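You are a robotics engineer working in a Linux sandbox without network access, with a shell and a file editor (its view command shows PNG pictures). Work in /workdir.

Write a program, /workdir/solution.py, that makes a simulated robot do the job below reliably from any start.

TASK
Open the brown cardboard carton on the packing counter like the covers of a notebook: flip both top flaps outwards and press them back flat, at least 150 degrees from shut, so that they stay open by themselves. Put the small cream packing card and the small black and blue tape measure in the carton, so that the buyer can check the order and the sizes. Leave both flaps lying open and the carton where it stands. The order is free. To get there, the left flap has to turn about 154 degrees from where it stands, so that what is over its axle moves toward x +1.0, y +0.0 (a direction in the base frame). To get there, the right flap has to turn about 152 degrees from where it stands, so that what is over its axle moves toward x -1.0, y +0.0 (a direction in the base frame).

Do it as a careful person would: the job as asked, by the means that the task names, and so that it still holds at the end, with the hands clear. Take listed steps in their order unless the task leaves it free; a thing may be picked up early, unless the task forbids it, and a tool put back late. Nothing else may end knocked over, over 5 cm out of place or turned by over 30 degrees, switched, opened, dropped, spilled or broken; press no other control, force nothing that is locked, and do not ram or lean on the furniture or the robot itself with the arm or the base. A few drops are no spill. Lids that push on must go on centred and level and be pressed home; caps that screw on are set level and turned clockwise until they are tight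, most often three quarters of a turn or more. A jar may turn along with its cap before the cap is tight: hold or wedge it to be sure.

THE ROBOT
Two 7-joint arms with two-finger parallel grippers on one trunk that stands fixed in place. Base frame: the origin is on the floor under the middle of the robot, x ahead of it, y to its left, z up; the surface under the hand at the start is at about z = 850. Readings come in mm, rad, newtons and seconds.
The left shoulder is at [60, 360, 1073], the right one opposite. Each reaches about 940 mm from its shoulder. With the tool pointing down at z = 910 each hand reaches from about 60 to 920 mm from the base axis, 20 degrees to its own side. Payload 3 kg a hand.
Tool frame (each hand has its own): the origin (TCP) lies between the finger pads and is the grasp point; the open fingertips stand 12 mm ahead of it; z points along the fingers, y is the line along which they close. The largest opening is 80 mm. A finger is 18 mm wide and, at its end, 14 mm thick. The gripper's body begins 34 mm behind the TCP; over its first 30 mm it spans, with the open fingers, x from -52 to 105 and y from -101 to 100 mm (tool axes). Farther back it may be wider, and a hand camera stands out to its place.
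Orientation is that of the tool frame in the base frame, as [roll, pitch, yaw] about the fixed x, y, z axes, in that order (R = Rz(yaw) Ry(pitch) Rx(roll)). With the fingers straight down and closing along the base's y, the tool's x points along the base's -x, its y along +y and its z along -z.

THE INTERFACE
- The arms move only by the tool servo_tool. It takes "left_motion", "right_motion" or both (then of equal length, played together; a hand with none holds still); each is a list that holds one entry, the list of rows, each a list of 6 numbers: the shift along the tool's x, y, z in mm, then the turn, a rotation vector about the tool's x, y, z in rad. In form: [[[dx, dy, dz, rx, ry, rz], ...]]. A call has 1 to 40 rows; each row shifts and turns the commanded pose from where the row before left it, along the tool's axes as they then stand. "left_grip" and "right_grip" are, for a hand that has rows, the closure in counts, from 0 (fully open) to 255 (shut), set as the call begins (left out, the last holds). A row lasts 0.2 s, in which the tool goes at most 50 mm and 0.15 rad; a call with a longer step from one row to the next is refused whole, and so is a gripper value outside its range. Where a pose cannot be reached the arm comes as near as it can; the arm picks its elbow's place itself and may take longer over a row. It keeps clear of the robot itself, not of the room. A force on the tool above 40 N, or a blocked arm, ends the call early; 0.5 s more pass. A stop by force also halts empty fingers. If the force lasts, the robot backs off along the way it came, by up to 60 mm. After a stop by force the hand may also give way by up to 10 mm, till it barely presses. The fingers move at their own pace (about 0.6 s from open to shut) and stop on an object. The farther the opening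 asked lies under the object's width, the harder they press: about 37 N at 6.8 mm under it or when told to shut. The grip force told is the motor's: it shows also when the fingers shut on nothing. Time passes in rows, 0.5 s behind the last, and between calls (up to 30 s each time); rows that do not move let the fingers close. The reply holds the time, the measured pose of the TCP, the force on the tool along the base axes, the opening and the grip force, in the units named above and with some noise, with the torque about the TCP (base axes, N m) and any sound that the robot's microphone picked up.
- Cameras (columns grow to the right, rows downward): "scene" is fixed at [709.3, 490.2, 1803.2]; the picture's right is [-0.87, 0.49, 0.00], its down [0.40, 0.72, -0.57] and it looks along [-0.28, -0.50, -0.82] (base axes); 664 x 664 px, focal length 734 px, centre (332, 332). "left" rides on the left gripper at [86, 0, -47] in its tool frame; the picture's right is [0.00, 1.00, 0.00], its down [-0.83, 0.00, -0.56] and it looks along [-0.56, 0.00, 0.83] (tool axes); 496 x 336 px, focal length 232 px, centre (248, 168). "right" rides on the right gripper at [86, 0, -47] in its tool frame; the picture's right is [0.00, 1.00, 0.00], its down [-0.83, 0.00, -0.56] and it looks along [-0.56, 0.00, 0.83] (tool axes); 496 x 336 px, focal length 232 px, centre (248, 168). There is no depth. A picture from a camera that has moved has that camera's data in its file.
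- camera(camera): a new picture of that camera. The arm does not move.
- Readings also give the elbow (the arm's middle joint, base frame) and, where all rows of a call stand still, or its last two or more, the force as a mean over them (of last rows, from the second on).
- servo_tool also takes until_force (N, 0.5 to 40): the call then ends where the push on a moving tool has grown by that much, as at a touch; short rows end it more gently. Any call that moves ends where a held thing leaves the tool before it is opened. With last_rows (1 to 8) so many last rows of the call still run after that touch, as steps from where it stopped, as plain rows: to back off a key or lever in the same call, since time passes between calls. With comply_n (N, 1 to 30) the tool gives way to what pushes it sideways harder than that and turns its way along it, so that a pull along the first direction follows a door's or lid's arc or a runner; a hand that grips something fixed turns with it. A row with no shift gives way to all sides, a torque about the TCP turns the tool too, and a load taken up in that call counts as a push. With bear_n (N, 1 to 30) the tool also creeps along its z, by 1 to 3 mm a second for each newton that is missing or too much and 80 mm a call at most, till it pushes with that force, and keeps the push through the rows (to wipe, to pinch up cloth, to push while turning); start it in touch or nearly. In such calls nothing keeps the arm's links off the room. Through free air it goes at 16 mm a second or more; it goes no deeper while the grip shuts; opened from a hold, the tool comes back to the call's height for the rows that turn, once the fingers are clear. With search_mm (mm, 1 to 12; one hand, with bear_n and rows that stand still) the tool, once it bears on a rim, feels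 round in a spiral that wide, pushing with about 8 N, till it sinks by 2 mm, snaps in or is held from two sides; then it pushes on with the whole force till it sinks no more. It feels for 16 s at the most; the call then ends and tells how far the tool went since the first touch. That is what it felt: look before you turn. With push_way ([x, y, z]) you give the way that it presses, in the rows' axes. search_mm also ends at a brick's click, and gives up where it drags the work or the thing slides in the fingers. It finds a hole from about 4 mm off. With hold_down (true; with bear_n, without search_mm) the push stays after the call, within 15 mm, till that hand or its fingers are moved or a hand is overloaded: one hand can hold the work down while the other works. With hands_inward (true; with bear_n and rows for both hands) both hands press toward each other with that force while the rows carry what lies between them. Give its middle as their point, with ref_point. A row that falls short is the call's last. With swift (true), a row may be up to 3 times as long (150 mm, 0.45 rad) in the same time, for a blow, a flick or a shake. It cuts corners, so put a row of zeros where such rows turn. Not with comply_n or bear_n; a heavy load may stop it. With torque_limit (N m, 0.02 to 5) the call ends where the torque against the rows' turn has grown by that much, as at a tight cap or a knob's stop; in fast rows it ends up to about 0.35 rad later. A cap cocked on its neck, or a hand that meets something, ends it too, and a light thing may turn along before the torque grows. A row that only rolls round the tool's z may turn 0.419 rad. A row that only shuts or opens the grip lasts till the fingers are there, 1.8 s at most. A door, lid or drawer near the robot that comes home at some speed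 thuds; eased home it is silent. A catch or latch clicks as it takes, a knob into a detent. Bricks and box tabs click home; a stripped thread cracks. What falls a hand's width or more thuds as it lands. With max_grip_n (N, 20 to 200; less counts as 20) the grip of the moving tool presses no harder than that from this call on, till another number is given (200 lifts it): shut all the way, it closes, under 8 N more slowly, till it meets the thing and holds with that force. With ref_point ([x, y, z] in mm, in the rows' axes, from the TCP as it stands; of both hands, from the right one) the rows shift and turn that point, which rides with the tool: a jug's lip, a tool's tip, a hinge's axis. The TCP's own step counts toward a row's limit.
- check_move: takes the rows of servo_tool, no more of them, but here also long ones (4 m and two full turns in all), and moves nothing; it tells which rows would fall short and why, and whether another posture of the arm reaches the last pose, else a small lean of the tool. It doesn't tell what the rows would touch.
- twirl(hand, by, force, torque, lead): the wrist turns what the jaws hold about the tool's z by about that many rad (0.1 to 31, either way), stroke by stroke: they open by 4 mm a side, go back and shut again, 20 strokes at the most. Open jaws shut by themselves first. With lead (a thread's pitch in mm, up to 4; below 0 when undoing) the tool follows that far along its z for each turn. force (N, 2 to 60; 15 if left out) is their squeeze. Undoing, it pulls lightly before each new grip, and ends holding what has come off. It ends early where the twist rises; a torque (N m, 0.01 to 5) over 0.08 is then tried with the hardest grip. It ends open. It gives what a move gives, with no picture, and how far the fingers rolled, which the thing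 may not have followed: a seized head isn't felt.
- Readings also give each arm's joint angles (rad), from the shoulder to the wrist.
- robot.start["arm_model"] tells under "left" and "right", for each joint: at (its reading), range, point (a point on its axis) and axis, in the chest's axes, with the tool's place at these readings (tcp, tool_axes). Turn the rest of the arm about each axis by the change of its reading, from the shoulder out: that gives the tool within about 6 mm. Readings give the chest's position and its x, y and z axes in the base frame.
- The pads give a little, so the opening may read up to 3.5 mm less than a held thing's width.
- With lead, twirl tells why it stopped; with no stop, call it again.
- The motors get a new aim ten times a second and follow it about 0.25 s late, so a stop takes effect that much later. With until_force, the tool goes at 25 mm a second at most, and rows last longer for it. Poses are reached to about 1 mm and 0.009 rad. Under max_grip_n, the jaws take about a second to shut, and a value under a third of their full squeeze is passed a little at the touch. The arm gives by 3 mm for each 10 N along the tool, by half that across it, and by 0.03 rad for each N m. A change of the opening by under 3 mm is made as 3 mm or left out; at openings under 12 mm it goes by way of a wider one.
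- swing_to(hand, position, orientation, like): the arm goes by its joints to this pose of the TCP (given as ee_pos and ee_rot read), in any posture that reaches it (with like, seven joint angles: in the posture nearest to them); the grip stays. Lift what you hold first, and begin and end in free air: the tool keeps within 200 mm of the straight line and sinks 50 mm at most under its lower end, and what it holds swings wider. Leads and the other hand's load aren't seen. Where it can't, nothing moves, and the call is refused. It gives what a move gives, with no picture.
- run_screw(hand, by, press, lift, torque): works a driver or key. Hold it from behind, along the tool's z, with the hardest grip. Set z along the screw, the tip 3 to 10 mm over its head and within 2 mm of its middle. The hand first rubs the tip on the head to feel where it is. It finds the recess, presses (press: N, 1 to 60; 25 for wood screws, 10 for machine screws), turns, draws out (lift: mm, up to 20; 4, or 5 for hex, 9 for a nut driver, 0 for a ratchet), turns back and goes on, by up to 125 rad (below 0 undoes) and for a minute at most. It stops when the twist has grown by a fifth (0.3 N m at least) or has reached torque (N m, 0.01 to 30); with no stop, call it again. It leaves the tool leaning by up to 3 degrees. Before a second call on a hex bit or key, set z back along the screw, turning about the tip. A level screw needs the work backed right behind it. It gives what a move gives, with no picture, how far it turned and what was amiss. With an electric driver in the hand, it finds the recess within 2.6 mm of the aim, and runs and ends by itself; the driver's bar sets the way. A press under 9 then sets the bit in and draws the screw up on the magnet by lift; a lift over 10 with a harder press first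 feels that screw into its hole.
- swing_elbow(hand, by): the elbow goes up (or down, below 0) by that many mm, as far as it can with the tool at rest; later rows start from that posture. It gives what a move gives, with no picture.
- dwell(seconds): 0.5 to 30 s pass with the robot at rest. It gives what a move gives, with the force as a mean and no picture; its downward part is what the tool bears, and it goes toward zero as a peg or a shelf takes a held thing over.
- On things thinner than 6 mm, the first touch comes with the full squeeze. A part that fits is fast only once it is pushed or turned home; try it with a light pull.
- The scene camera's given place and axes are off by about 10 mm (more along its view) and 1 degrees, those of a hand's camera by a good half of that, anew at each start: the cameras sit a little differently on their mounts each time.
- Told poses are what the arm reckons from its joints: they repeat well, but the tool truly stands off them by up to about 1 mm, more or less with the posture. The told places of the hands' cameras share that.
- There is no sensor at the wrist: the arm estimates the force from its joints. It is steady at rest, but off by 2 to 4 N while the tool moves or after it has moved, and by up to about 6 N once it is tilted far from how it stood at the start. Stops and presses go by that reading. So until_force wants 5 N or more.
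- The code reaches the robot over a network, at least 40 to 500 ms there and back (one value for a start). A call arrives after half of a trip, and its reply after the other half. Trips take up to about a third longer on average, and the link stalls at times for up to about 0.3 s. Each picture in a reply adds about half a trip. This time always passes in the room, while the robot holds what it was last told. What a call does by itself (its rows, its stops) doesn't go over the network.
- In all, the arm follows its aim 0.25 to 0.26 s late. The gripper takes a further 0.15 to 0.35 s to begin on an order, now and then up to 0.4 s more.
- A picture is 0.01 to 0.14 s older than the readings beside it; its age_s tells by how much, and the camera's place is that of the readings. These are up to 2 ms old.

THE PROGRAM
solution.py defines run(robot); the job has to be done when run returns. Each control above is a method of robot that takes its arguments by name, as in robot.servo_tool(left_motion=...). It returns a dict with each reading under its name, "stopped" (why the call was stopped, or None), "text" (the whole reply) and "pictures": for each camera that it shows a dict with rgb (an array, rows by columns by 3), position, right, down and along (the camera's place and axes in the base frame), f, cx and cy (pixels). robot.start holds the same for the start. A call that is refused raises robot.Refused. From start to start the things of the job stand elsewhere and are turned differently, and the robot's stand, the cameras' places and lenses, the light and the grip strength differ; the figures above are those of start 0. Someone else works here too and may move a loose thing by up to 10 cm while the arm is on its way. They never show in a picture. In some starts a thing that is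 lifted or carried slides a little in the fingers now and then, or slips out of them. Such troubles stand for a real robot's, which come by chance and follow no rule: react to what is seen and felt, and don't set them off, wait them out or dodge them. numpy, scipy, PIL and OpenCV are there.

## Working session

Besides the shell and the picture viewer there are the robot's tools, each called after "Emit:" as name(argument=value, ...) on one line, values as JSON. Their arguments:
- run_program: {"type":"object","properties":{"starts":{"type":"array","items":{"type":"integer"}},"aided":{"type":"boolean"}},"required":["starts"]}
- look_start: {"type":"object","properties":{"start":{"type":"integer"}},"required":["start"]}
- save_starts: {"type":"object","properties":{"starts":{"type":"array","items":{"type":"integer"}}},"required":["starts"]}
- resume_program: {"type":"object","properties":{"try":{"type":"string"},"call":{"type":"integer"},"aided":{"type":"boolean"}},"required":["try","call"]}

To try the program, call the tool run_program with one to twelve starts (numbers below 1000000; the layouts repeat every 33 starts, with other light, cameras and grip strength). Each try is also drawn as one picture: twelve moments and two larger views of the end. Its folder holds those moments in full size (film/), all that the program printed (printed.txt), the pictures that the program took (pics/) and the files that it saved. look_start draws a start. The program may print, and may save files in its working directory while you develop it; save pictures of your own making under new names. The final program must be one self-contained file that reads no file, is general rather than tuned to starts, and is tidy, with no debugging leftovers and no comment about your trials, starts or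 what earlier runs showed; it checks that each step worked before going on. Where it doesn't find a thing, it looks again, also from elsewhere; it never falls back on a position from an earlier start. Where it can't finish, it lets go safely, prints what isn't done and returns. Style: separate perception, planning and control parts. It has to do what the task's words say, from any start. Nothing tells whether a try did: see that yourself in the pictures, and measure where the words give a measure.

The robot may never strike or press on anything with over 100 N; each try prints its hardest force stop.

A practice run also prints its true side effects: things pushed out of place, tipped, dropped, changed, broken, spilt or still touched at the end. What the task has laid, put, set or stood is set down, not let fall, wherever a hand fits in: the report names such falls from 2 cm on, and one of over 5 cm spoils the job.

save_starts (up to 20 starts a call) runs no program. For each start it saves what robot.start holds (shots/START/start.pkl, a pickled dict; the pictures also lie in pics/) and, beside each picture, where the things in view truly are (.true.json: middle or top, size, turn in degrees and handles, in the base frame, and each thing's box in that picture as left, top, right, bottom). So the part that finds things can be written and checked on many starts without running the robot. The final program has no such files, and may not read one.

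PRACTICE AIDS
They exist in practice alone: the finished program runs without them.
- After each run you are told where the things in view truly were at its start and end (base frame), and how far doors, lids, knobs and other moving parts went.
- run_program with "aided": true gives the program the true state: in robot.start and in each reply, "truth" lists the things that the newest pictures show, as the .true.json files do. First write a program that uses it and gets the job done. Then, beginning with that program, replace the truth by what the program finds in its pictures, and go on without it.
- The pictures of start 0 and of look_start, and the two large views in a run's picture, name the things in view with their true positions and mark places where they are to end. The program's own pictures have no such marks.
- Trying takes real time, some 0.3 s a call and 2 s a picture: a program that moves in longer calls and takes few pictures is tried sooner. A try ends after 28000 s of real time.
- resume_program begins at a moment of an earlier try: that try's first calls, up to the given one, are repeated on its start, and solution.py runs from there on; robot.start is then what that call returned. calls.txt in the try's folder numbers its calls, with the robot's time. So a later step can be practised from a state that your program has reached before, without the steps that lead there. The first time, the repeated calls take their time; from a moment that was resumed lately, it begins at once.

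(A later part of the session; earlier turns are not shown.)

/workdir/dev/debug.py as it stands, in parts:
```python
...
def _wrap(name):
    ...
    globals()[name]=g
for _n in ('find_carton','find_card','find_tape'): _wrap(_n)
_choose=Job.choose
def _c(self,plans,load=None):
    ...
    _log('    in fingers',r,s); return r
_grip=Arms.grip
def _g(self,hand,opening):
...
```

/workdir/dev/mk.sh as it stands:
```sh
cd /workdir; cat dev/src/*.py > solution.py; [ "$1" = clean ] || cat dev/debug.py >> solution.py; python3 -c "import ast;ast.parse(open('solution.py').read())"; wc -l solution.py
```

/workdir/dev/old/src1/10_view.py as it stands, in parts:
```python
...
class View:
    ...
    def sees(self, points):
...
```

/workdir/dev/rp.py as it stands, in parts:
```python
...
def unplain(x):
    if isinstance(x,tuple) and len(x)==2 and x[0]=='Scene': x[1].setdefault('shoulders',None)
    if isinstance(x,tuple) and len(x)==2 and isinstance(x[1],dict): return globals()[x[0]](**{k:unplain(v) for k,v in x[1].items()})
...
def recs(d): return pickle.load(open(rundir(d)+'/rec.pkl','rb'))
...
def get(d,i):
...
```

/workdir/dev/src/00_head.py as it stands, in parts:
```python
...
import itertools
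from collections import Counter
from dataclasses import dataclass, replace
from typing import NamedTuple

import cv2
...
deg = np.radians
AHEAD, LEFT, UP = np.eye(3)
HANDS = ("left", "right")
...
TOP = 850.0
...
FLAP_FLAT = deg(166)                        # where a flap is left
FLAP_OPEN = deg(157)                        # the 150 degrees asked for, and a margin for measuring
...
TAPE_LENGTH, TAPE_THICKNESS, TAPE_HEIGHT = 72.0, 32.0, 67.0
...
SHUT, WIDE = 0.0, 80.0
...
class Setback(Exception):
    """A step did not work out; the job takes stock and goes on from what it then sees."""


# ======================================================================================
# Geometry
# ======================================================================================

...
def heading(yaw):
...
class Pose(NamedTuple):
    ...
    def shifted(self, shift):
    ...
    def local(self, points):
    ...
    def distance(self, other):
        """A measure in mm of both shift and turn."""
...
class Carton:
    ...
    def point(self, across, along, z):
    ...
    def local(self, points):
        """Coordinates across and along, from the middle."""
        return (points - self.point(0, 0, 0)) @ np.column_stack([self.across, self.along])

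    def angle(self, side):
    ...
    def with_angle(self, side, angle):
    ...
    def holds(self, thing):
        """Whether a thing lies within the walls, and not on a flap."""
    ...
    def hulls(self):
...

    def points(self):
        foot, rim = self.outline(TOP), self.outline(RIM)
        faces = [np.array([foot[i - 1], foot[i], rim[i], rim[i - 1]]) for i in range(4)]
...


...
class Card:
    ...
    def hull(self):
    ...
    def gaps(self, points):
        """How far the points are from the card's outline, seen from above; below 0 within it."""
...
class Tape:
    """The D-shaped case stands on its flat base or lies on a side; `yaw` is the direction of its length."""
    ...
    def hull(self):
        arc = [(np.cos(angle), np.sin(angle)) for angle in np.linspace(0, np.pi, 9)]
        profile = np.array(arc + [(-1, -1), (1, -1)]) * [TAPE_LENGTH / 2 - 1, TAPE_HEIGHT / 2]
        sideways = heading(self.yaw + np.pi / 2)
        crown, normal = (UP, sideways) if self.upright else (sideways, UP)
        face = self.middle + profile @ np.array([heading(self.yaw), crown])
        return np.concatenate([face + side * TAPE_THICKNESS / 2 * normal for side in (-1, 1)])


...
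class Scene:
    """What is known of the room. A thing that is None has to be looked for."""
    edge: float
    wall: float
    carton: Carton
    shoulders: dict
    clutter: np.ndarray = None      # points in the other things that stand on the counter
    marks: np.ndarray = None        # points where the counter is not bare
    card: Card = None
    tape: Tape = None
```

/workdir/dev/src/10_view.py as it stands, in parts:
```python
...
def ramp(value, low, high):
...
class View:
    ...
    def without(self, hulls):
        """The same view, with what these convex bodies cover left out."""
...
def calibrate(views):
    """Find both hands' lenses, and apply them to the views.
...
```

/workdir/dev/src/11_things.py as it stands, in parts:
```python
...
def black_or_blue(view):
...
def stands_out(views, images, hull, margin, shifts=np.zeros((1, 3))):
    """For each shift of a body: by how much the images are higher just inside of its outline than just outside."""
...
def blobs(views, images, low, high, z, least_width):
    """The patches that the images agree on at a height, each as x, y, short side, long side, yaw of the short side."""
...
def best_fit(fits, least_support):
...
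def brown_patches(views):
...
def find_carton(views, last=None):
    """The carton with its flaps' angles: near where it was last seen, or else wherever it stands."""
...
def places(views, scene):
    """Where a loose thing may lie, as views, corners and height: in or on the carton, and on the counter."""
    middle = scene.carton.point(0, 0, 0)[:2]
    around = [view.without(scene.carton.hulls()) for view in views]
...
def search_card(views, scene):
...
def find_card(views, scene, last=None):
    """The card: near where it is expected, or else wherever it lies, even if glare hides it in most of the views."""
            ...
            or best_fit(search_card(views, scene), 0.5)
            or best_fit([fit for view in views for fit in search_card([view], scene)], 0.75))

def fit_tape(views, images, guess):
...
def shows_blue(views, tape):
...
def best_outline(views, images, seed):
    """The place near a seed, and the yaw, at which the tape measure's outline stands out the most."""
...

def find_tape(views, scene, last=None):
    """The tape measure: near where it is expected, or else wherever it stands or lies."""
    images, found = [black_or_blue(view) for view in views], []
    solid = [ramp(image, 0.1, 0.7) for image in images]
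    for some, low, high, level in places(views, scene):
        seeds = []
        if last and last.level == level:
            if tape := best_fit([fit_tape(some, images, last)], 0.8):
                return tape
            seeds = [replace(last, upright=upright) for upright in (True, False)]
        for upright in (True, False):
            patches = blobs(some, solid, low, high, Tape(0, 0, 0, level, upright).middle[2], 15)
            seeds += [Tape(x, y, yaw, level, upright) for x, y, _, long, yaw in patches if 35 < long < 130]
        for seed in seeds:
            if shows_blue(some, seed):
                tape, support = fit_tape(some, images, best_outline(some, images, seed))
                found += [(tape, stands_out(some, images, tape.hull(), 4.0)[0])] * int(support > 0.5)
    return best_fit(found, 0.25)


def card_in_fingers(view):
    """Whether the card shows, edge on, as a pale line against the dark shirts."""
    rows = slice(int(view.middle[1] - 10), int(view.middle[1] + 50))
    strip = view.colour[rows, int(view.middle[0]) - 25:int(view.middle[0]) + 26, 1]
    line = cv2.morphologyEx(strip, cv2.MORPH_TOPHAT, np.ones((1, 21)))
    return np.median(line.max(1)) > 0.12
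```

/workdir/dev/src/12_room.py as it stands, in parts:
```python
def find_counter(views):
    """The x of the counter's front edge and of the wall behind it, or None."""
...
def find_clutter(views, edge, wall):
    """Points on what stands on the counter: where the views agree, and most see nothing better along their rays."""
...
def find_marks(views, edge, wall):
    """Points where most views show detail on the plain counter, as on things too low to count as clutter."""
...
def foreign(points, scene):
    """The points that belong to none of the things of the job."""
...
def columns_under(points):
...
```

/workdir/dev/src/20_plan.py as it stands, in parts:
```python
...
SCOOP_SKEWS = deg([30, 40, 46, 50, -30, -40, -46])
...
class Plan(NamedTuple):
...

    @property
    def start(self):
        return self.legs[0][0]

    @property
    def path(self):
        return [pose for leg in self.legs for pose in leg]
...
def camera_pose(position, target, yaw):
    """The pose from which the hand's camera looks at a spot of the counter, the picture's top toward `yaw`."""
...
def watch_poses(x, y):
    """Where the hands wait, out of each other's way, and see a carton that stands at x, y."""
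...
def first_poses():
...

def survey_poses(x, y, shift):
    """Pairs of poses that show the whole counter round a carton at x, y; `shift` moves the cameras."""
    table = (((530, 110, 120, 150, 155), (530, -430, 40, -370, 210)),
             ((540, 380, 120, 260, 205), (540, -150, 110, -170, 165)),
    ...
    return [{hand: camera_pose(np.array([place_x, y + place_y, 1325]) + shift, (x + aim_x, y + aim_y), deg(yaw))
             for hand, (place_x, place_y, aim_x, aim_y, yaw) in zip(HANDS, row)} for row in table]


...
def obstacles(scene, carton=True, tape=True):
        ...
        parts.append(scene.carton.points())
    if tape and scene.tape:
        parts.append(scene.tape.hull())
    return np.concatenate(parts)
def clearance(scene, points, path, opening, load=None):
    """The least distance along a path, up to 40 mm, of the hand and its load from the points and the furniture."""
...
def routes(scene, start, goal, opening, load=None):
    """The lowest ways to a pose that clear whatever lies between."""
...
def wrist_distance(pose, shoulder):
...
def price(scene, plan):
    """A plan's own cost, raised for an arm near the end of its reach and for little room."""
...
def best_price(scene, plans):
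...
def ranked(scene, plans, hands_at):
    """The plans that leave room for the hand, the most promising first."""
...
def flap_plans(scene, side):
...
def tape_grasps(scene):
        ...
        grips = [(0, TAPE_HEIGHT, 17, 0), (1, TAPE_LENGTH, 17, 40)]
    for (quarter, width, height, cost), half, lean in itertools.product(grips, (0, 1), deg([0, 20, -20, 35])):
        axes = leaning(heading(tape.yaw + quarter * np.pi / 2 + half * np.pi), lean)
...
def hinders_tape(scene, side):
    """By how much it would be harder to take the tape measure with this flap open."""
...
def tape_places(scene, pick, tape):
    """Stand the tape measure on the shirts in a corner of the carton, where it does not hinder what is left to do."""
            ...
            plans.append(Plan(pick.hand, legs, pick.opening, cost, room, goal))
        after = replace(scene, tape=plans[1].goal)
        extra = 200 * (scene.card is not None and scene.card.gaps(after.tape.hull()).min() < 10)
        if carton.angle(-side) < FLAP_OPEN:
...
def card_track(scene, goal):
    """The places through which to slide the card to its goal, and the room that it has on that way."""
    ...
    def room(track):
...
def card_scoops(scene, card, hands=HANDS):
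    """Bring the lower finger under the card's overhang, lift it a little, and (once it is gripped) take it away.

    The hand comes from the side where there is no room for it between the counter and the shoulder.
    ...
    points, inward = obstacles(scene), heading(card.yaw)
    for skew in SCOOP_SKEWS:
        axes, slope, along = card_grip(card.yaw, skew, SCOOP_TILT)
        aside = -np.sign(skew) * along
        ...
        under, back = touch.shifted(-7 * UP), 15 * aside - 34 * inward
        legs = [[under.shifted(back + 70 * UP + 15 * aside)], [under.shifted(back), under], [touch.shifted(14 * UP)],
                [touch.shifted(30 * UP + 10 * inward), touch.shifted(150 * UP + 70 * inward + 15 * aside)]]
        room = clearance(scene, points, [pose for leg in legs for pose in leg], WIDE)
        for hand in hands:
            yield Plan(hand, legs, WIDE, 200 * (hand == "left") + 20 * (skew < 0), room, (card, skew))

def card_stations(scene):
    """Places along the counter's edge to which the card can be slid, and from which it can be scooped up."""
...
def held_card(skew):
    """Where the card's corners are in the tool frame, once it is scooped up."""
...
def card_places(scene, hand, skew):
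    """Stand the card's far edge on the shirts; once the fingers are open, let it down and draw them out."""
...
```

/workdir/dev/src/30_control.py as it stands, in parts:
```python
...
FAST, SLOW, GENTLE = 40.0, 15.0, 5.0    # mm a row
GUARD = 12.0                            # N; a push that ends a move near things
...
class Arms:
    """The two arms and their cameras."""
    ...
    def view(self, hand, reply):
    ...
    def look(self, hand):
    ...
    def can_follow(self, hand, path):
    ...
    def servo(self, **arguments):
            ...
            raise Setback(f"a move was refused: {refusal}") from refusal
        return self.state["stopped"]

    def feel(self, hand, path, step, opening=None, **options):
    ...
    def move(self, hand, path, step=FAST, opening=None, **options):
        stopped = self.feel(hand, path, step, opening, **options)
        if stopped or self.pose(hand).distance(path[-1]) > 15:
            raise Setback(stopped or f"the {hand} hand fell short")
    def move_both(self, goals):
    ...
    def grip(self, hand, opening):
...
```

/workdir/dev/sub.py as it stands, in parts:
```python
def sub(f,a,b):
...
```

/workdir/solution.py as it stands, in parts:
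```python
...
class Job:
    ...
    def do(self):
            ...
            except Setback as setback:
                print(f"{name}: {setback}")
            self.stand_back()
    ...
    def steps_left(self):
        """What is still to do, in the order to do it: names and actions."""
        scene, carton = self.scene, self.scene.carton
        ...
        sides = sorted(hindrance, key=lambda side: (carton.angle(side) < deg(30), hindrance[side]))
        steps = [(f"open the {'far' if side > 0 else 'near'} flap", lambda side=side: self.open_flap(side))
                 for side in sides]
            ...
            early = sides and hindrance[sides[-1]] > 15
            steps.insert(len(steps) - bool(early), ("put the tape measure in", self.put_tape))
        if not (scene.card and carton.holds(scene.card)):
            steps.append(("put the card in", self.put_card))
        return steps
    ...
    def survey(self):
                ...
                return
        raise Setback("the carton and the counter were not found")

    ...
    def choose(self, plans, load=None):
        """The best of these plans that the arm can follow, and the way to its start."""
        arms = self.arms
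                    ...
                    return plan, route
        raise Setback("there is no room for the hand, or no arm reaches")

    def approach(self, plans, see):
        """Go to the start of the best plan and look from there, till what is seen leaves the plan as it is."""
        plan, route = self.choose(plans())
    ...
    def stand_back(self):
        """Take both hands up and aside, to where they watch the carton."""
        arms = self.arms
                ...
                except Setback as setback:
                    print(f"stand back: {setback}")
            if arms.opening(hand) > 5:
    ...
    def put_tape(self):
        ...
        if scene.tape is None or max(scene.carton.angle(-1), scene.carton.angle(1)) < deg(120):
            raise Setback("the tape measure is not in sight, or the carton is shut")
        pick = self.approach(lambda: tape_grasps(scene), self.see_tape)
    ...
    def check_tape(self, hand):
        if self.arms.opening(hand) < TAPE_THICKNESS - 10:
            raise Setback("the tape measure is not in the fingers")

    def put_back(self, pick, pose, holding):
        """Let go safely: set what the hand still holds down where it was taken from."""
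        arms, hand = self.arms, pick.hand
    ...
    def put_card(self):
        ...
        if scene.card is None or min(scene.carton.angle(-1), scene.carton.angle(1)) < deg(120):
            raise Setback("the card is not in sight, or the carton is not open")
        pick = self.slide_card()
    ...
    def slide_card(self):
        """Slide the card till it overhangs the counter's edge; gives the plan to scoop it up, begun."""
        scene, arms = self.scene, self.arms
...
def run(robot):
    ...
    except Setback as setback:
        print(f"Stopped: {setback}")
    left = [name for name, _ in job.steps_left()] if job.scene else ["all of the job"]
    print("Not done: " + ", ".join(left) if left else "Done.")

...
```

View /workdir/dev/a.png

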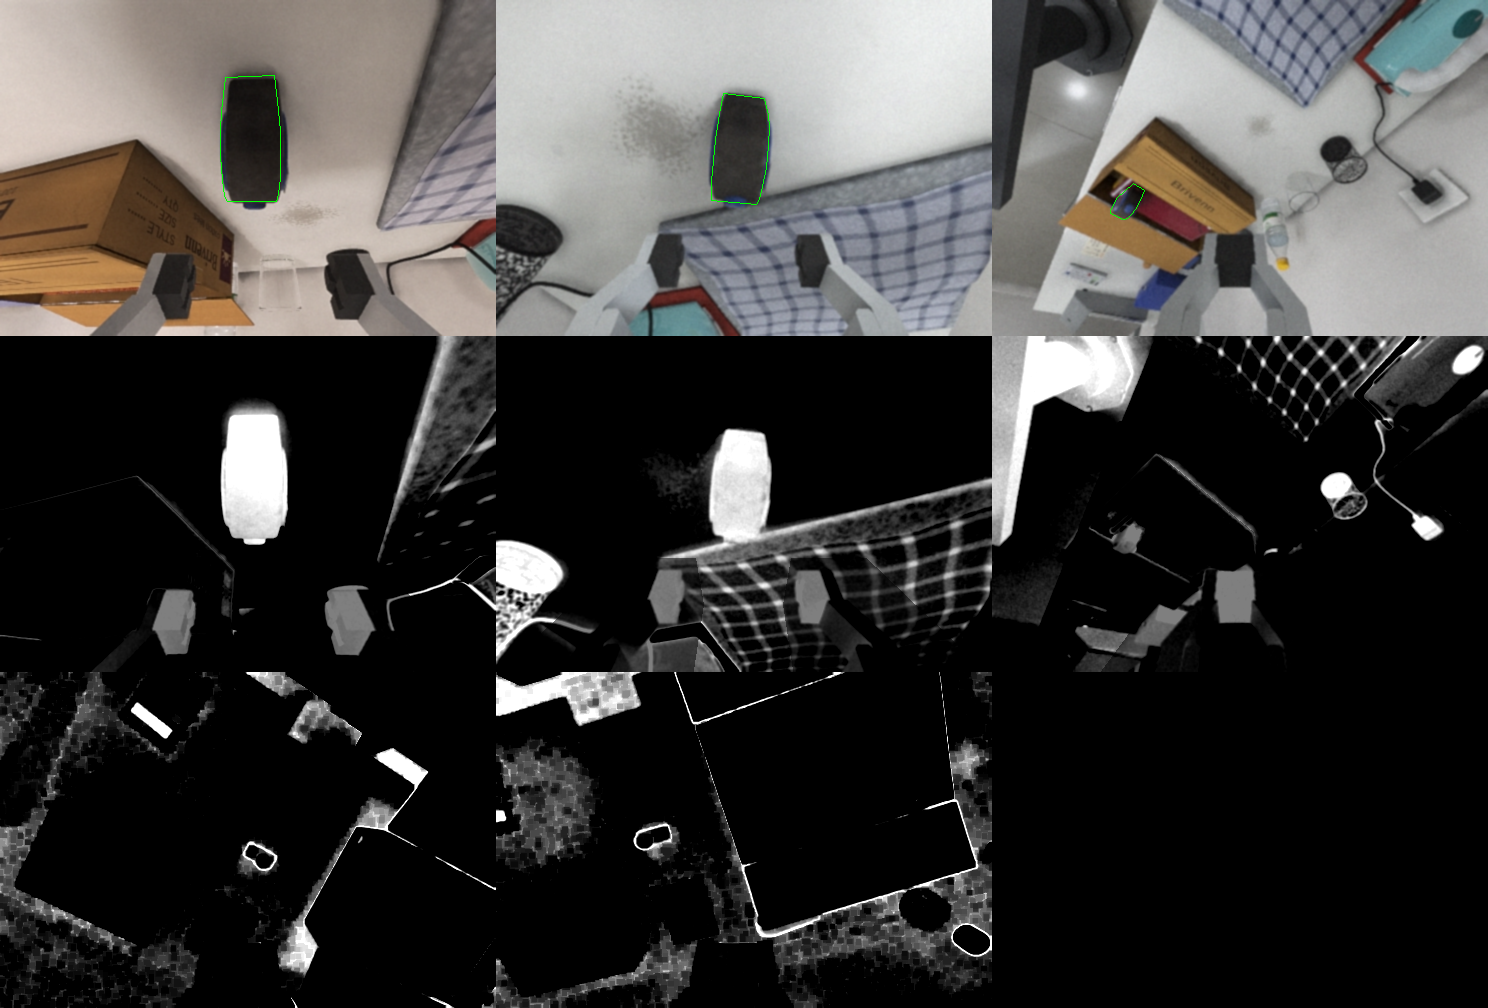

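```bash
cd /workdir/dev; cat > /tmp/e.py <<'E'
import sys; sys.path.insert(0,'/workdir/dev')
from sub import sub
f='src/11_things.py'
s=open('/workdir/dev/'+f).read()
a=s.index('def find_tape'); 
s=s[:a]+'''def find_tape(views, scene, last=None):
    """The tape measure: near where it is expected, or else wherever it stands or lies."""
    images, found = [black_or_blue(view) for view in views], []
    solid = [ramp(image, 0.1, 0.7) for image in images]
    for some, low, high, level in places(views, scene):
        seeds = []
        for upright in (True, False):
            patches = blobs(some, solid, low, high, Tape(0, 0, 0, level, upright).middle[2], 15)
            seeds += [Tape(x, y, yaw, level, upright) for x, y, _, long, yaw in patches if 35 < long < 130]
        seeds = [seed for seed in seeds if shows_blue(some, seed)]
        if last and last.level == level:
            if tape := best_fit([fit_tape(some, images, last)], 0.8):
                return tape
            seeds += [replace(last, upright=upright) for upright in (True, False)]
        for seed in seeds:
            tape, support = fit_tape(some, images, best_outline(some, images, seed))
            found.append((tape, support * stands_out(some, images, tape.hull(), 4.0)[0]))
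    return best_fit(found, 0.22)


FINDERS = {"carton": lambda views, scene, last: find_carton(views, last), "tape": find_tape, "card": find_card}


'''
s=s.replace("search_card([view], scene)], 0.75))","search_card([view], scene)], 0.65))")
open('/workdir/dev/'+f,'w').write(s)
f='src/00_head.py'
sub(f,'''        arc = [(np.cos(angle), np.sin(angle)) for angle in np.linspace(0, np.pi, 9)]
        profile = np.array(arc + [(-1, -1), (1, -1)]) * [TAPE_LENGTH / 2 - 1, TAPE_HEIGHT / 2]
        sideways = heading(self.yaw + np.pi / 2)
        crown, normal = (UP, sideways) if self.upright else (sideways, UP)
        face = self.middle + profile @ np.array([heading(self.yaw), crown])
        return np.concatenate([face + side * TAPE_THICKNESS / 2 * normal for side in (-1, 1)])
''','''        circle = np.array([heading(angle) for angle in np.arange(16) * np.pi / 8])
        case = np.concatenate([circle[:9], [(-1, -1, 0), (1, -1, 0)]]) * [TAPE_LENGTH / 2 - 1, TAPE_HEIGHT / 2, 0]
        half = np.concatenate([case + (TAPE_THICKNESS / 2 - 1) * UP, 24 * circle[::2] + (TAPE_THICKNESS / 2 + 1.5) * UP])
        sideways = heading(self.yaw + np.pi / 2)
        axes = np.array([heading(self.yaw), *((UP, sideways) if self.upright else (sideways, UP))])
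        return self.middle + np.concatenate([half, half * [1, 1, -1]]) @ axes
''')
sub(f,'''    @property
    def across(self):''','''    @property
    def middle(self):
        return self.point(0, 0, TOP)

    @property
    def across(self):''')
sub(f,"return (points - self.point(0, 0, 0)) @","return (points - self.middle) @")
sub('src/11_things.py',"scene.carton.point(0, 0, 0)[:2]","scene.carton.middle[:2]")
sub(f,'''    """What is known of the room. A thing that is None has to be looked for."""
    edge: float
    wall: float
    carton: Carton
    shoulders: dict
''','''    """What is known of the room."""
    edge: float
    wall: float
    carton: Carton
    shoulders: dict
    unseen: set                     # the things whose place is None or a guess, till they are seen again
''')
sub(f,'''    tape: Tape = None

''','''    tape: Tape = None

    def known(self, name):
        return None if name in self.unseen else getattr(self, name)

    def guess(self, name, thing):
        setattr(self, name, thing)
        self.unseen.add(name)

    def packed(self, name):
        return name not in self.unseen and self.carton.holds(getattr(self, name))

''')
f='src/20_plan.py'
sub(f,"    if tape and scene.tape:\n",'    if tape and scene.known("tape"):\n')
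sub(f,"after = replace(scene, tape=plans[1].goal)","after = replace(scene, tape=plans[1].goal, unseen=set())")
E
python3 /tmp/e.py; sed -i "s/x\[1\].setdefault('shoulders',None)/x[1].setdefault('shoulders',None); x[1].setdefault('unseen',set())/" rp.py;  time python3 t7.py tape 017 018 020;  python3 t7.py card 020_start1; cat t5.py
```

```text
017_start23 5 2 573 [807.0, 304.0, 883.0] None True
018_start2 9 2 499 [578.0, 158.0, 961.0] [-3.5  5.3  1.5 -2.3] False
018_start2 13 2 498 [577.0, 158.0, 961.0] [-4.3  5.   1.5 -2.8] False
020_start1 9 1 101 [332.0, 260.0, 883.0] [-4.   5.   0.5 14.6] False
020_start2 34 1 104 [469.0, 274.0, 883.0] None True
020_start2 36 2 487 [469.0, 274.0, 883.0] [  0.9 -10.4 -17.   10.3] False
020_start2 39 1 104 [469.0, 274.0, 883.0] None True
020_start2 41 2 488 [469.0, 274.0, 883.0] [  0.8  -9.7 -17.   12.4] False
020_start2 45 1 104 [469.0, 274.0, 883.0] None True
020_start2 54 2 487 [469.0, 274.0, 883.0] [ -0.8  -4.7   0.5 -11.8] False
020_start29 9 1 110 [650.0, 270.0, 883.0] [  3.1  -4.3   0.5 -11. ] False
020_start6 34 2 470 [514.0, 49.0, 962.0] None True
144 calls 12 bad old None 17
020_start1 25 2 494 [310.0, -239.0, 850.0] None True
020_start1 34 2 493 [310.0, -239.0, 850.0] None True
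27 calls 2 bad old None 7
# offline planning on recorded surveys
exec(open('/workdir/dev/rp.py').read())
SH={'left':np.array([60,360,1073.]),'right':np.array([60,-360,1073.])}
for d in sys.argv[1:]:
    vs,a,r=get(d,2); s0=a[0]; sc=Scene(s0.edge,s0.wall,s0.carton,SH); sc.tape=unplain(recs(d)[1]['res']); sc.card=unplain(r['res'])
    sc.clutter=columns_under(foreign(find_clutter(vs,sc.edge,sc.wall),sc)); sc.marks=foreign(find_marks([v.without(sc.carton.hulls()) for v in vs],sc.edge,sc.wall),sc)
    t=time.time(); print(d,'hinders',[round(hinders_tape(sc,s)) for s in (1,-1)],'flaps',[round(best_price(sc,flap_plans(sc,s))) for s in (1,-1)],'%.1f'%(time.time()-t))
    sc.carton=sc.carton.with_angle(1,FLAP_FLAT).with_angle(-1,FLAP_FLAT); t=time.time()
    ps=sorted((p for p in card_stations(sc) if p.room>0),key=lambda p:price(sc,p))
    for p in ps[:2]: print('   ',p.hand,'shift %.0f skew %.0f price %.0f room %.0f track %d %.0f reach %.0f'%(p.goal[0].y-sc.card.y,np.degrees(p.goal[1]),price(sc,p),p.room,len(card_track(sc,p.goal[0])[0]),card_track(sc,p.goal[0])[1],min(wrist_distance(q,SH[p.hand]) for q in p.path)),'%.1fs'%(time.time()-t))
real	1m28.103s
user	2m29.660s
sys	0m1.507s
```

```bash
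cd /workdir/dev; cat > /tmp/e.py <<'E'
import sys; sys.path.insert(0,'/workdir/dev')
from sub import sub
f='src/11_things.py'
s=open('/workdir/dev/'+f).read()
a=s.index('def find_tape'); b=s.index('FINDERS')
s=s[:a]+'''def find_tape(views, scene, last=None):
    """The tape measure: near where it is expected, or else wherever it stands or lies."""
    images, found = [black_or_blue(view) for view in views], []
    solid = [ramp(image, 0.1, 0.7) for image in images]

    def showing(tape, masked):
        return [part if scene.carton.may_hide(tape.middle, view.position) else view for view, part in zip(views, masked)]

    for masked, low, high, level in places(views, scene):
        seeds = []
        for upright in (True, False):
            patches = blobs(masked, solid, low, high, Tape(0, 0, 0, level, upright).middle[2], 15)
            seeds += [Tape(x, y, yaw, level, upright) for x, y, _, long, yaw in patches if 35 < long < 130]
        seeds = [seed for seed in seeds if shows_blue(masked, seed)]
        if last and last.level == level:
            if tape := best_fit([fit_tape(showing(last, masked), images, last)], 0.8):
                return tape
            seeds += [replace(last, upright=upright) for upright in (True, False)]
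        for seed in seeds:
            some = showing(seed, masked)
            tape, support = fit_tape(some, images, best_outline(some, images, seed))
            found.append((tape, support * stands_out(some, images, tape.hull(), 4.0)[0]))
    return best_fit(found, 0.22)


'''+s[b:]
open('/workdir/dev/'+f,'w').write(s)
f='src/00_head.py'
sub(f,'''    def points(self):
        foot''','''    def may_hide(self, point, eye):
        """False if both lie beyond the same end or side of the carton."""
        extent, both = self.local(np.concatenate(self.hulls())), self.local(np.array([point, eye]))
        return not np.any((both > extent.max(0)).all(0) | (both < extent.min(0)).all(0))

    def points(self):
        foot''')
E
python3 /tmp/e.py;  time python3 t7.py tape 017 018 020; cat t4.py | head -30
```

```text
017_start23 5 2 573 [807.0, 304.0, 883.0] None True
018_start2 9 2 499 [578.0, 158.0, 961.0] [-3.5  5.3  1.5 -2.3] False
018_start2 13 2 498 [577.0, 158.0, 961.0] [-4.3  5.   1.5 -2.8] False
020_start1 9 1 101 [332.0, 260.0, 883.0] [-4.   5.   0.5 14.7] False
020_start2 6 2 486 [469.0, 274.0, 883.0] [-0.2 -6.2  0.5  8.3] False
020_start2 34 1 104 [469.0, 274.0, 883.0] None True
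020_start2 39 1 104 [469.0, 274.0, 883.0] None True
020_start2 41 2 488 [469.0, 274.0, 883.0] [-1.1 -6.   0.5  3.2] False
020_start2 45 1 104 [469.0, 274.0, 883.0] None True
020_start2 63 2 487 [469.0, 274.0, 883.0] [ 0.3 -5.   0.5  9.9] False
020_start29 9 1 110 [650.0, 270.0, 883.0] [  3.1  -4.3   0.5 -11. ] False
020_start6 34 2 470 [514.0, 49.0, 962.0] None True
144 calls 12 bad old None 17
exec(open('/workdir/dev/rp.py').read())
for PADW in (0,40):
  E=[]
  for d in sorted(glob.glob('../runs/01[78]_*'),key=lambda d:d.split('_')[1]):
    vs,a,r=get(d,0); L=calibrate(vs); R=recs(d)
    c=find_carton(vs); e=find_counter(vs); sc=Scene(*e,c,None); k=find_card(vs,sc); K=np.array(T(r['truth'],'packing card')['centre'])
    o=[*(np.array([c.x,c.y])-T(r['truth'],'carton')['centre'][:2]),*(k.middle-K)[:2],e[0]-K[0]+114]
    hv=[(x,getviews(d,x)) for x in R if x['fn']=='find_card' and len(x['views'])==1][:1]
    for x,v in hv:
        v[0].mount(L[v[0].hand].mount); o+=list((find_card(v,*map(unplain,x['args'])).middle-T(x['truth'],'packing card')['centre'])[:2])
    print(PADW,d[8:],np.array(o))
real	1m15.046s
user	2m9.396s
sys	0m1.329s
```

```bash
cd /workdir/dev; cat > src/40_job.py <<'E'
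# ======================================================================================
# The job
# ======================================================================================

TRIES = 4           # of a step, before the other steps get their turn; it gets as many again after them
SEARCHES = 12       # rounds of pictures, in all, for things that have got out of sight
SAME_PLACE = 9.0    # mm


class Job:
    def __init__(self, robot):
        self.arms, self.scene, self.tries = Arms(robot), None, Counter()
        self.doubted = []           # places where a look from close by has missed a thing
        self.tape_set_down = False

    def do(self):
        self.survey()
        while steps := [step for step in self.steps_left() if self.tries[step[0]] < 2 * TRIES]:
            name, action = min(steps, key=lambda step: self.tries[step[0]] // TRIES)
            self.tries[name] += 1
            try:
                action()
            except Setback as setback:
                print(f"{name}: {setback}")
            self.stand_back()
            self.take_stock()

    def steps_left(self):
        """What is still to do, in the order to do it: names and actions."""
        scene, carton = self.scene, self.scene.carton
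        sides = [side for side in (1, -1) if carton.angle(side) < FLAP_OPEN]
        if len(sides) > 1 and scene.known("tape"):
            sides.sort(key=lambda side: (carton.angle(side) < deg(30), hinders_tape(scene, side)))
        steps = [(f"open the {'far' if side > 0 else 'near'} flap", partial(self.open_flap, side)) for side in sides]
        if not (scene.packed("tape") and self.tape_set_down):
            steps.insert(len(sides) // 2, ("put the tape measure in", self.put_tape))
        if not scene.packed("card"):
            steps.append(("put the card in", self.put_card))
        return steps

    # ---- Looking

    def views_from(self, stations):
        views = []
        for goals in stations:
            self.arms.move_both(goals)
            views += [self.arms.look(hand) for hand in goals]
        return views

    def survey(self):
        views = [self.arms.view(hand, self.arms.state) for hand in HANDS] + self.views_from([first_poses()])
        for number in range(3):
            patches = brown_patches(views)
            middle = np.mean([self.arms.pose(hand).position for hand in HANDS], axis=0) + 150 * AHEAD
            views = views[:4] + self.views_from(survey_poses(*(patches[0] if patches else middle)[:2], number))
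            self.arms.lenses = calibrate(views)
            counter, carton = find_counter(views), find_carton(views)
            if counter and carton:
                scene = self.scene = Scene(*counter, carton, self.arms.shoulders, {"tape", "card"})
                self.recognise(views, FINDERS)
                self.search()
                scene.clutter = columns_under(foreign(find_clutter(views, *counter), scene))
                scene.marks = foreign(find_marks([view.without(carton.hulls()) for view in views], *counter), scene)
                return
        raise Setback("the carton and the counter were not found")

    def recognise(self, views, names):
        for name in names:
            if thing := FINDERS[name](views, self.scene, getattr(self.scene, name)):
                setattr(self.scene, name, thing)
                self.scene.unseen.discard(name)

    def search(self):
        """Look from other places, as long as a thing is unseen."""
        scene = self.scene
        for _ in range(3):
            if scene.unseen and self.tries["search"] < SEARCHES:
                self.tries["search"] += 1
                names, number = [name for name in FINDERS if name in scene.unseen], self.tries["search"] % 3
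                guesses = [thing.middle for name in names if (thing := getattr(scene, name))]
                stations = [spot_pose(guess, scene.carton.y, number) for guess in guesses]
                self.recognise(self.views_from(stations + survey_poses(scene.carton.x, scene.carton.y, number)), names)

    def take_stock(self):
        self.scene.unseen.add("carton")
        self.recognise([self.arms.look(hand) for hand in HANDS], FINDERS)
        self.search()

    def see(self, hand, name, tolerance=np.inf):
        """What this hand's camera shows of a thing, which has to be within a tolerance of its known place.

        From close by it may be hidden. So where it is missed, but then seen again from afar, that holds.
        """
        known = getattr(self.scene, name)
        seen = FINDERS[name]([self.arms.look(hand)], self.scene, known)
        if seen and np.linalg.norm(seen.middle - known.middle) < tolerance:
            return seen
        if any(np.linalg.norm(place - known.middle) < SAME_PLACE for place in self.doubted):
            return known
        self.doubted.append(known.middle)
        self.scene.unseen.add(name)
        raise Setback(f"the {name} is not where it was")

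    # ---- Getting about

    def choose(self, plans, load=None):
        """The best of these plans that the arm can follow, and the way to its start."""
        arms = self.arms
        for plan in ranked(self.scene, plans, {hand: arms.pose(hand) for hand in HANDS})[:30]:
            opening = plan.opening if load is None else arms.opening(plan.hand)
            for route in routes(self.scene, arms.pose(plan.hand), plan.start, opening, load):
                if arms.can_follow(plan.hand, route + plan.path[1:]):
                    return plan, route
        raise Setback("there is no room for the hand, or no arm reaches")

    def approach(self, name, plans):
        """Go to the start of the best plan and look from there, till what is seen leaves the plan as it is."""
        if name in self.scene.unseen:
            raise Setback(f"the {name} is not in sight")
        plan, route = self.choose(plans())
        for _ in range(4):
            hand = plan.hand
            self.arms.move(hand, route, opening=plan.opening)
            setattr(self.scene, name, self.see(hand, name))
            plan, route = self.choose(plan for plan in plans() if plan.hand == hand)
            if self.arms.pose(hand).distance(plan.start) < 25:
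                break
        self.arms.move(hand, route, SLOW, plan.opening)
        return plan

    def stand_back(self):
        """Take both hands up and aside, to where they watch the carton."""
        arms = self.arms
        for hand, goal in watch_poses(self.scene.carton.x, self.scene.carton.y).items():
            for _ in range(3):
                if arms.pose(hand).distance(goal) < 40:
                    break
                try:
                    if arms.pose(hand).position[2] < 1000:
                        self.back_out(hand)
                    ways = routes(self.scene, arms.pose(hand), goal, arms.opening(hand))
                    route = next((way for way in ways if arms.can_follow(hand, way)), None)
                    if route:
                        arms.move(hand, route)
                    else:
                        arms.move(hand, [arms.pose(hand).shifted(max(0, 1200 - arms.pose(hand).position[2]) * UP)])
                        arms.swing(hand, goal)
                except Setback as setback:
                    print(f"stand back: {setback}")
            if arms.opening(hand) > 5:
                arms.grip(hand, SHUT)

    def back_out(self, hand):
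        pose = self.arms.pose(hand)
        clear = pose.shifted(-20 * pose.axes[:, 2])
        self.arms.move(hand, [clear, clear.shifted(60 * UP)], SLOW)

    def put_back(self, pick, pose, holding):
        """Let go safely: set what the hand still holds down where it was taken from."""
        arms, hand = self.arms, pick.hand
        if holding and arms.pose(hand).distance(pose) > 6:
            arms.move(hand, next(routes(self.scene, arms.pose(hand), pose.shifted(60 * UP), WIDE), [pick.start]))
            arms.set_down(hand, pose)
        arms.grip(hand, pick.opening)

    # ---- The steps

    def open_flap(self, side):
        plan = self.approach("carton", partial(flap_plans, self.scene, side))
        _, near, dip, hook, swing, flat, away = plan.legs
        arms, hand = self.arms, plan.hand
        arms.move(hand, near)
        arms.move(hand, dip, GENTLE, until_force=GUARD)
        arms.move(hand, hook, GENTLE)
        arms.move(hand, swing, 18.0)
        arms.move(hand, flat, GENTLE)
        self.scene.guess("carton", self.scene.carton.with_angle(side, FLAP_FLAT))
        arms.move(hand, away)

    def put_tape(self):
        scene, arms = self.scene, self.arms
        if max(scene.carton.angle(-1), scene.carton.angle(1)) < deg(120):
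            raise Setback("the carton is shut")
        pick = self.approach("tape", partial(tape_grasps, scene))
        hand, tape, grasp = pick.hand, scene.tape, pick.legs[1][0]
        arms.move(hand, [grasp], SLOW, until_force=GUARD)
        self.see(hand, "tape", SAME_PLACE)
        scene.guess("tape", tape)
        try:
            arms.grip(hand, SHUT)
            self.check_tape(hand)
            arms.move(hand, [grasp.shifted(12 * UP), pick.start], SLOW)
            place, route = self.choose(tape_places(scene, pick, tape), grasp.local(tape.hull()))
            arms.move(hand, route, 30.0)
            self.check_tape(hand)
            scene.guess("tape", place.goal)
            arms.set_down(hand, place.legs[1][0])
            self.check_tape(hand)
        except Setback:
            self.put_back(pick, grasp, TAPE_THICKNESS - 10 < arms.opening(hand) < pick.opening - 4)
            raise
        arms.grip(hand, pick.opening)
        self.tape_set_down = True
        arms.move(hand, place.legs[2], SLOW)

    def check_tape(self, hand):
        if self.arms.opening(hand) < TAPE_THICKNESS - 10:
            raise Setback("the tape measure is not in the fingers")

    def put_card(self):
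        scene, arms = self.scene, self.arms
        if min(scene.carton.angle(-1), scene.carton.angle(1)) < deg(120):
            raise Setback("the carton is not open")
        pick = self.slide_card()
        hand, (card, skew) = pick.hand, pick.goal
        _, under, lift, away = pick.legs
        scene.guess("card", card)
        arms.move(hand, under, 8.0, until_force=GUARD)
        arms.move(hand, lift, GENTLE)
        try:
            arms.grip(hand, SHUT)
            arms.move(hand, away, 25.0)
            place, route = self.choose(card_places(scene, hand, skew), held_card(skew))
            arms.move(hand, route, 30.0)
        except Setback:
            self.put_back(pick, lift[0], True)
            raise
        scene.guess("card", place.goal)
        held = card_in_fingers(arms.look(hand))
        _, down, out, leave = place.legs
        arms.move(hand, [down[0].shifted(10 * UP)], SLOW)
        arms.feel(hand, [down[0].shifted(-5 * UP)], 1.0, until_force=5)
        arms.move(hand, [arms.pose(hand).shifted(2 * UP)], 1.0)
        arms.grip(hand, WIDE)
        arms.move(hand, out, GENTLE)
        arms.move(hand, leave)

    def slide_card(self):
        """Slide the card till it overhangs the counter's edge; gives the plan to scoop it up, begun."""
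        scene, arms = self.scene, self.arms
        if not scene.known("card"):
            raise Setback("the card is not in sight")
        station, _ = self.choose(card_stations(scene))
        hand, goal = station.hand, station.goal[0]
        for _ in range(8):
            card = scene.card
            if -3 < card.x - goal.x < 4 and abs(card.y - goal.y) < 10 and abs(card.yaw) < deg(5):
                pick, route = self.choose(card_scoops(scene, card, [hand]))
                arms.move(hand, route, opening=WIDE)
                self.see(hand, "card", SAME_PLACE)
                return pick
            stroke = self.approach("card", partial(card_strokes, scene, goal, hand))
            _, (touch,), slide, away = stroke.legs
            arms.move(hand, [touch.shifted(15 * UP)], 25.0)
            arms.move(hand, [touch], GENTLE)
            self.see(hand, "card", SAME_PLACE)
            scene.guess("card", stroke.goal)
            arms.drag(hand, touch, slide, 7.0)
            arms.move(hand, [slide[-1].shifted(6 * UP)] + away, 25.0)
            self.recognise([arms.look(hand)], ["card"])
            if not scene.known("card"):
                break
        raise Setback("the card did not come to the edge")


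def run(robot):
    job = Job(robot)
    try:
        job.do()
    except Setback as setback:
        print(f"Stopped: {setback}")
    left = [name for name, _ in job.steps_left()] if job.scene else ["all of the job"]
    print("Not done: " + ", ".join(left) if left else "Done.")
E
cat > /tmp/e.py <<'E'
import sys; sys.path.insert(0,'/workdir/dev')
from sub import sub
sub('src/00_head.py',"from dataclasses import dataclass, replace\n","from dataclasses import dataclass, replace\nfrom functools import partial\n")
f='src/20_plan.py'
sub(f,'''def survey_poses(x, y, shift):
    """Pairs of poses that show the whole counter round a carton at x, y; `shift` moves the cameras."""
''','''def survey_poses(x, y, number):
    """Pairs of poses that show the whole counter round a carton at x, y; each number gives other ones."""
    shift = number * np.array([-20.0, 45.0 * (-1) ** number, -10.0])
''')
sub(f,'''zip(HANDS, row)} for row in table]
''','''zip(HANDS, row)} for row in table] + [watch_poses(x, y)]


def spot_pose(spot, middle_y, number):
    """A pose for the hand on its side that shows a spot amid the picture; each number gives another one."""
    place = np.array([np.clip(spot[0], 400, 520), spot[1], 1290]) + 80 * heading(number * deg(120))
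    return {"left" if spot[1] > middle_y else "right": camera_pose(place, spot, np.pi)}
''')
sub(f,"deg([0, 20, -20, 35])","deg([0, 20, -20, 35, 50])")
sub(f,'''    """Bring the lower finger under the card's overhang, lift it a little, and (once it is gripped) take it away.
''','''    """Bring the lower finger under the card's overhang, lift it a little, and (once gripped) take it over the counter.
''')
sub(f,'''        legs = [[under.shifted(back + 70 * UP + 15 * aside)], [under.shifted(back), under], [touch.shifted(14 * UP)],
                [touch.shifted(30 * UP + 10 * inward), touch.shifted(150 * UP + 70 * inward + 15 * aside)]]
        room = clearance(scene, points, [pose for leg in legs for pose in leg], WIDE)
''','''        legs = [[under.shifted(back + 70 * UP + 15 * aside)], [under.shifted(back), under], [touch.shifted(14 * UP)],
                [touch.shifted(up * UP + far * inward) for up, far in ((30, 6), (70, 30), (90, 100))]]
        room = min(clearance(scene, points, legs[0] + legs[1] + legs[2], WIDE),
                   clearance(scene, points, legs[2] + legs[3], SHUT, held_card(skew)))
''')
sub(f,'''extra = 200 * (scene.card is not None and scene.card.gaps(after.tape.hull()).min() < 10)''','''extra = 200 * (scene.packed("card") and scene.card.gaps(after.tape.hull()).min() < 10)''')
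sub('src/11_things.py','''FINDERS = {''','''def card_in_fingers(view):
    """Whether the card shows, edge on, as a pale line against the dark shirts."""
    rows = slice(int(view.middle[1] - 10), int(view.middle[1] + 50))
    strip = view.colour[rows, int(view.middle[0]) - 25:int(view.middle[0]) + 26, 1]
    line = cv2.morphologyEx(strip, cv2.MORPH_TOPHAT, np.ones((1, 21)))
    return np.median(line.max(1)) > 0.12


FINDERS = {''')
sub('debug.py',"for _n in ('find_carton','find_card','find_tape'): _wrap(_n)","for _n in ('find_carton','find_card','find_tape'): _wrap(_n)\nFINDERS.update(tape=find_tape,card=find_card)")
E
python3 /tmp/e.py; grep -n "card_in_fingers" src/*; cat > t5.py <<'E'
# offline planning on recorded surveys
exec(open('/workdir/dev/rp.py').read())
SH={'left':np.array([60,360,1073.]),'right':np.array([60,-360,1073.])}
def scene_of(d):
    R=recs(d); i=[k for k,r in enumerate(R) if r['fn']=='find_card'][0]
    vs,a,r=get(d,i); s0=a[0]; sc=Scene(s0.edge,s0.wall,s0.carton,SH,set()); sc.tape=unplain(R[i-1]['res']); sc.card=unplain(r['res'])
    sc.clutter=columns_under(foreign(find_clutter(vs,sc.edge,sc.wall),sc)); sc.marks=foreign(find_marks([v.without(sc.carton.hulls()) for v in vs],sc.edge,sc.wall),sc)
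    return sc
if __name__=='__main__':
  for d in sys.argv[1:]:
    sc=scene_of(d)
    t=time.time(); print(d,'hinders',[round(hinders_tape(sc,s)) for s in (1,-1)],'flaps',[round(best_price(sc,flap_plans(sc,s))) for s in (1,-1)],'%.1f'%(time.time()-t))
    sc.carton=sc.carton.with_angle(1,FLAP_FLAT).with_angle(-1,FLAP_FLAT); t=time.time()
    ps=sorted((p for p in card_stations(sc) if p.room>0),key=lambda p:price(sc,p))
    for p in ps[:1]: print('   ',p.hand,'shift %.0f skew %.0f price %.0f room %.0f track %d %.0f reach %.0f'%(p.goal[0].y-sc.card.y,np.degrees(p.goal[1]),price(sc,p),p.room,len(card_track(sc,p.goal[0])[0]),card_track(sc,p.goal[0])[1],min(wrist_distance(q,SH[p.hand]) for q in p.path)),'%.1fs'%(time.time()-t))
E
python3 t5.py 020_start1 020_start15 020_start29 020_start6 020_start23 018_start8
```

```text
src/11_things.py:237:def card_in_fingers(view):
src/40_job.py:229:        held = card_in_fingers(arms.look(hand))
020_start1 hinders [0, 903] flaps [49, 7] 0.5
    left shift 90 skew 30 price 219 room 23 track 1 30 reach 649 0.8s
020_start15 hinders [0, 0] flaps [51, 1] 0.4
    right shift -36 skew 40 price 32 room 13 track 1 30 reach 243 0.7s
020_start29 hinders [72, 0] flaps [49, 6] 0.3
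    right shift -72 skew 46 price 180 room 6 track 1 7 reach 203 0.7s
020_start6 hinders [48, 0] flaps [64, 29] 0.3
    right shift -54 skew 46 price 52 room 6 track 1 17 reach 245 0.7s
020_start23 hinders [0, 978] flaps [36, 83] 0.4
    right shift 0 skew 30 price 0 room 23 track 1 30 reach 254 0.7s
018_start8 hinders [0, 0] flaps [20, 29] 0.3
    right shift 144 skew -46 price 90 room 6 track 1 30 reach 255 0.6s
```

```bash
cd /workdir/dev; cat > /tmp/e.py <<'E'
import sys; sys.path.insert(0,'/workdir/dev')
from sub import sub
f='src/11_things.py'
s=open('/workdir/dev/'+f).read()
a=s.index('def card_in_fingers'); b=s.index('FINDERS')
open('/workdir/dev/'+f,'w').write(s[:a]+s[b:])
s=open('/workdir/dev/debug.py').read()
a=s.index('_SK=[]'); b=s.index('_grip=Arms.grip')
open('/workdir/dev/debug.py','w').write(s[:a]+s[b:])
sub('src/00_head.py','''from what it then sees."""
''','''from what it then sees."""


class Lost(Setback):
    """The fingers hold nothing."""
''')
sub('src/00_head.py',"from collections import Counter\n","from collections import Counter\nfrom contextlib import contextmanager\n")
sub('src/30_control.py','''        if stopped or self.pose(hand).distance(path[-1]) > 15:''','''        if stopped or self.pose(hand).distance(path[-1]) > 15:''')
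sub('src/30_control.py','''        return self.state["stopped"]
''','''        if "left the tool" in (self.state["stopped"] or ""):
            raise Lost("it has slipped out of the fingers")
        return self.state["stopped"]
''')
f='src/40_job.py'
s=open('/workdir/dev/'+f).read()
a=s.index('    def put_back'); b=s.index('    # ---- The steps')
s=s[:a]+'''    @contextmanager
    def gripping(self, pick):
        """Shut the fingers; if what follows goes wrong, set their load down where it was taken from."""
        arms, hand, origin = self.arms, pick.hand, self.arms.pose(pick.hand)
        try:
            arms.grip(hand, SHUT)
            yield
        except Lost:
            raise
        except Setback:
            if arms.pose(hand).distance(origin) > 6:
                above = origin.shifted(60 * UP)
                arms.move(hand, next(routes(self.scene, arms.pose(hand), above, WIDE), [above]))
                arms.set_down(hand, origin)
            arms.grip(hand, pick.opening)
            raise

'''+s[b:]
open('/workdir/dev/'+f,'w').write(s)
sub(f,'''        try:
            arms.grip(hand, SHUT)
            self.check_tape(hand)
''','''        with self.gripping(pick):
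            self.check_tape(hand)
''')
sub(f,'''        except Setback:
            self.put_back(pick, grasp, TAPE_THICKNESS - 10 < arms.opening(hand) < pick.opening - 4)
            raise
''','')
sub(f,'raise Setback("the tape measure is not in the fingers")','raise Lost("the tape measure is not in the fingers")')
sub(f,'''        try:
            arms.grip(hand, SHUT)
            arms.move(hand, away, 25.0)
''','''        with self.gripping(pick):
            arms.move(hand, away[:1], SLOW)
            if find_card([arms.look(hand)], scene, card):
                raise Lost("the card still lies on the counter")
            arms.move(hand, away[1:], 25.0)
''')
sub(f,'''        except Setback:
            self.put_back(pick, lift[0], True)
            raise
''','')
sub(f,"        held = card_in_fingers(arms.look(hand))\n","")
f='src/20_plan.py'
sub(f,"    for skew in SCOOP_SKEWS:\n","    for skew, (rise, far) in itertools.product(SCOOP_SKEWS, ((90, 100), (150, 70))):\n")
sub(f,"[touch.shifted(up * UP + far * inward) for up, far in ((30, 6), (70, 30), (90, 100))]]","[touch.shifted(z * UP + x * inward) for z, x in ((30, 6), (rise - 20, 30), (rise, far))]]")
sub(f,'''200 * (hand == "left") + 20 * (skew < 0), room''','''200 * (hand == "left") + 20 * (skew < 0) + 0.3 * rise, room''')
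E
python3 /tmp/e.py; python3 t5.py 020_start1 020_start29 018_start8; cd ..; sh dev/mk.sh
```

```text
020_start1 hinders [0, 903] flaps [49, 7] 0.3
    right shift 108 skew -40 price 108 room 13 track 1 30 reach 254 1.1s
020_start29 hinders [72, 0] flaps [49, 6] 0.3
    right shift -72 skew 46 price 203 room 6 track 1 7 reach 204 1.2s
018_start8 hinders [0, 0] flaps [20, 29] 0.4
    right shift 144 skew -46 price 117 room 6 track 1 30 reach 255 1.4s
1558 solution.py
```

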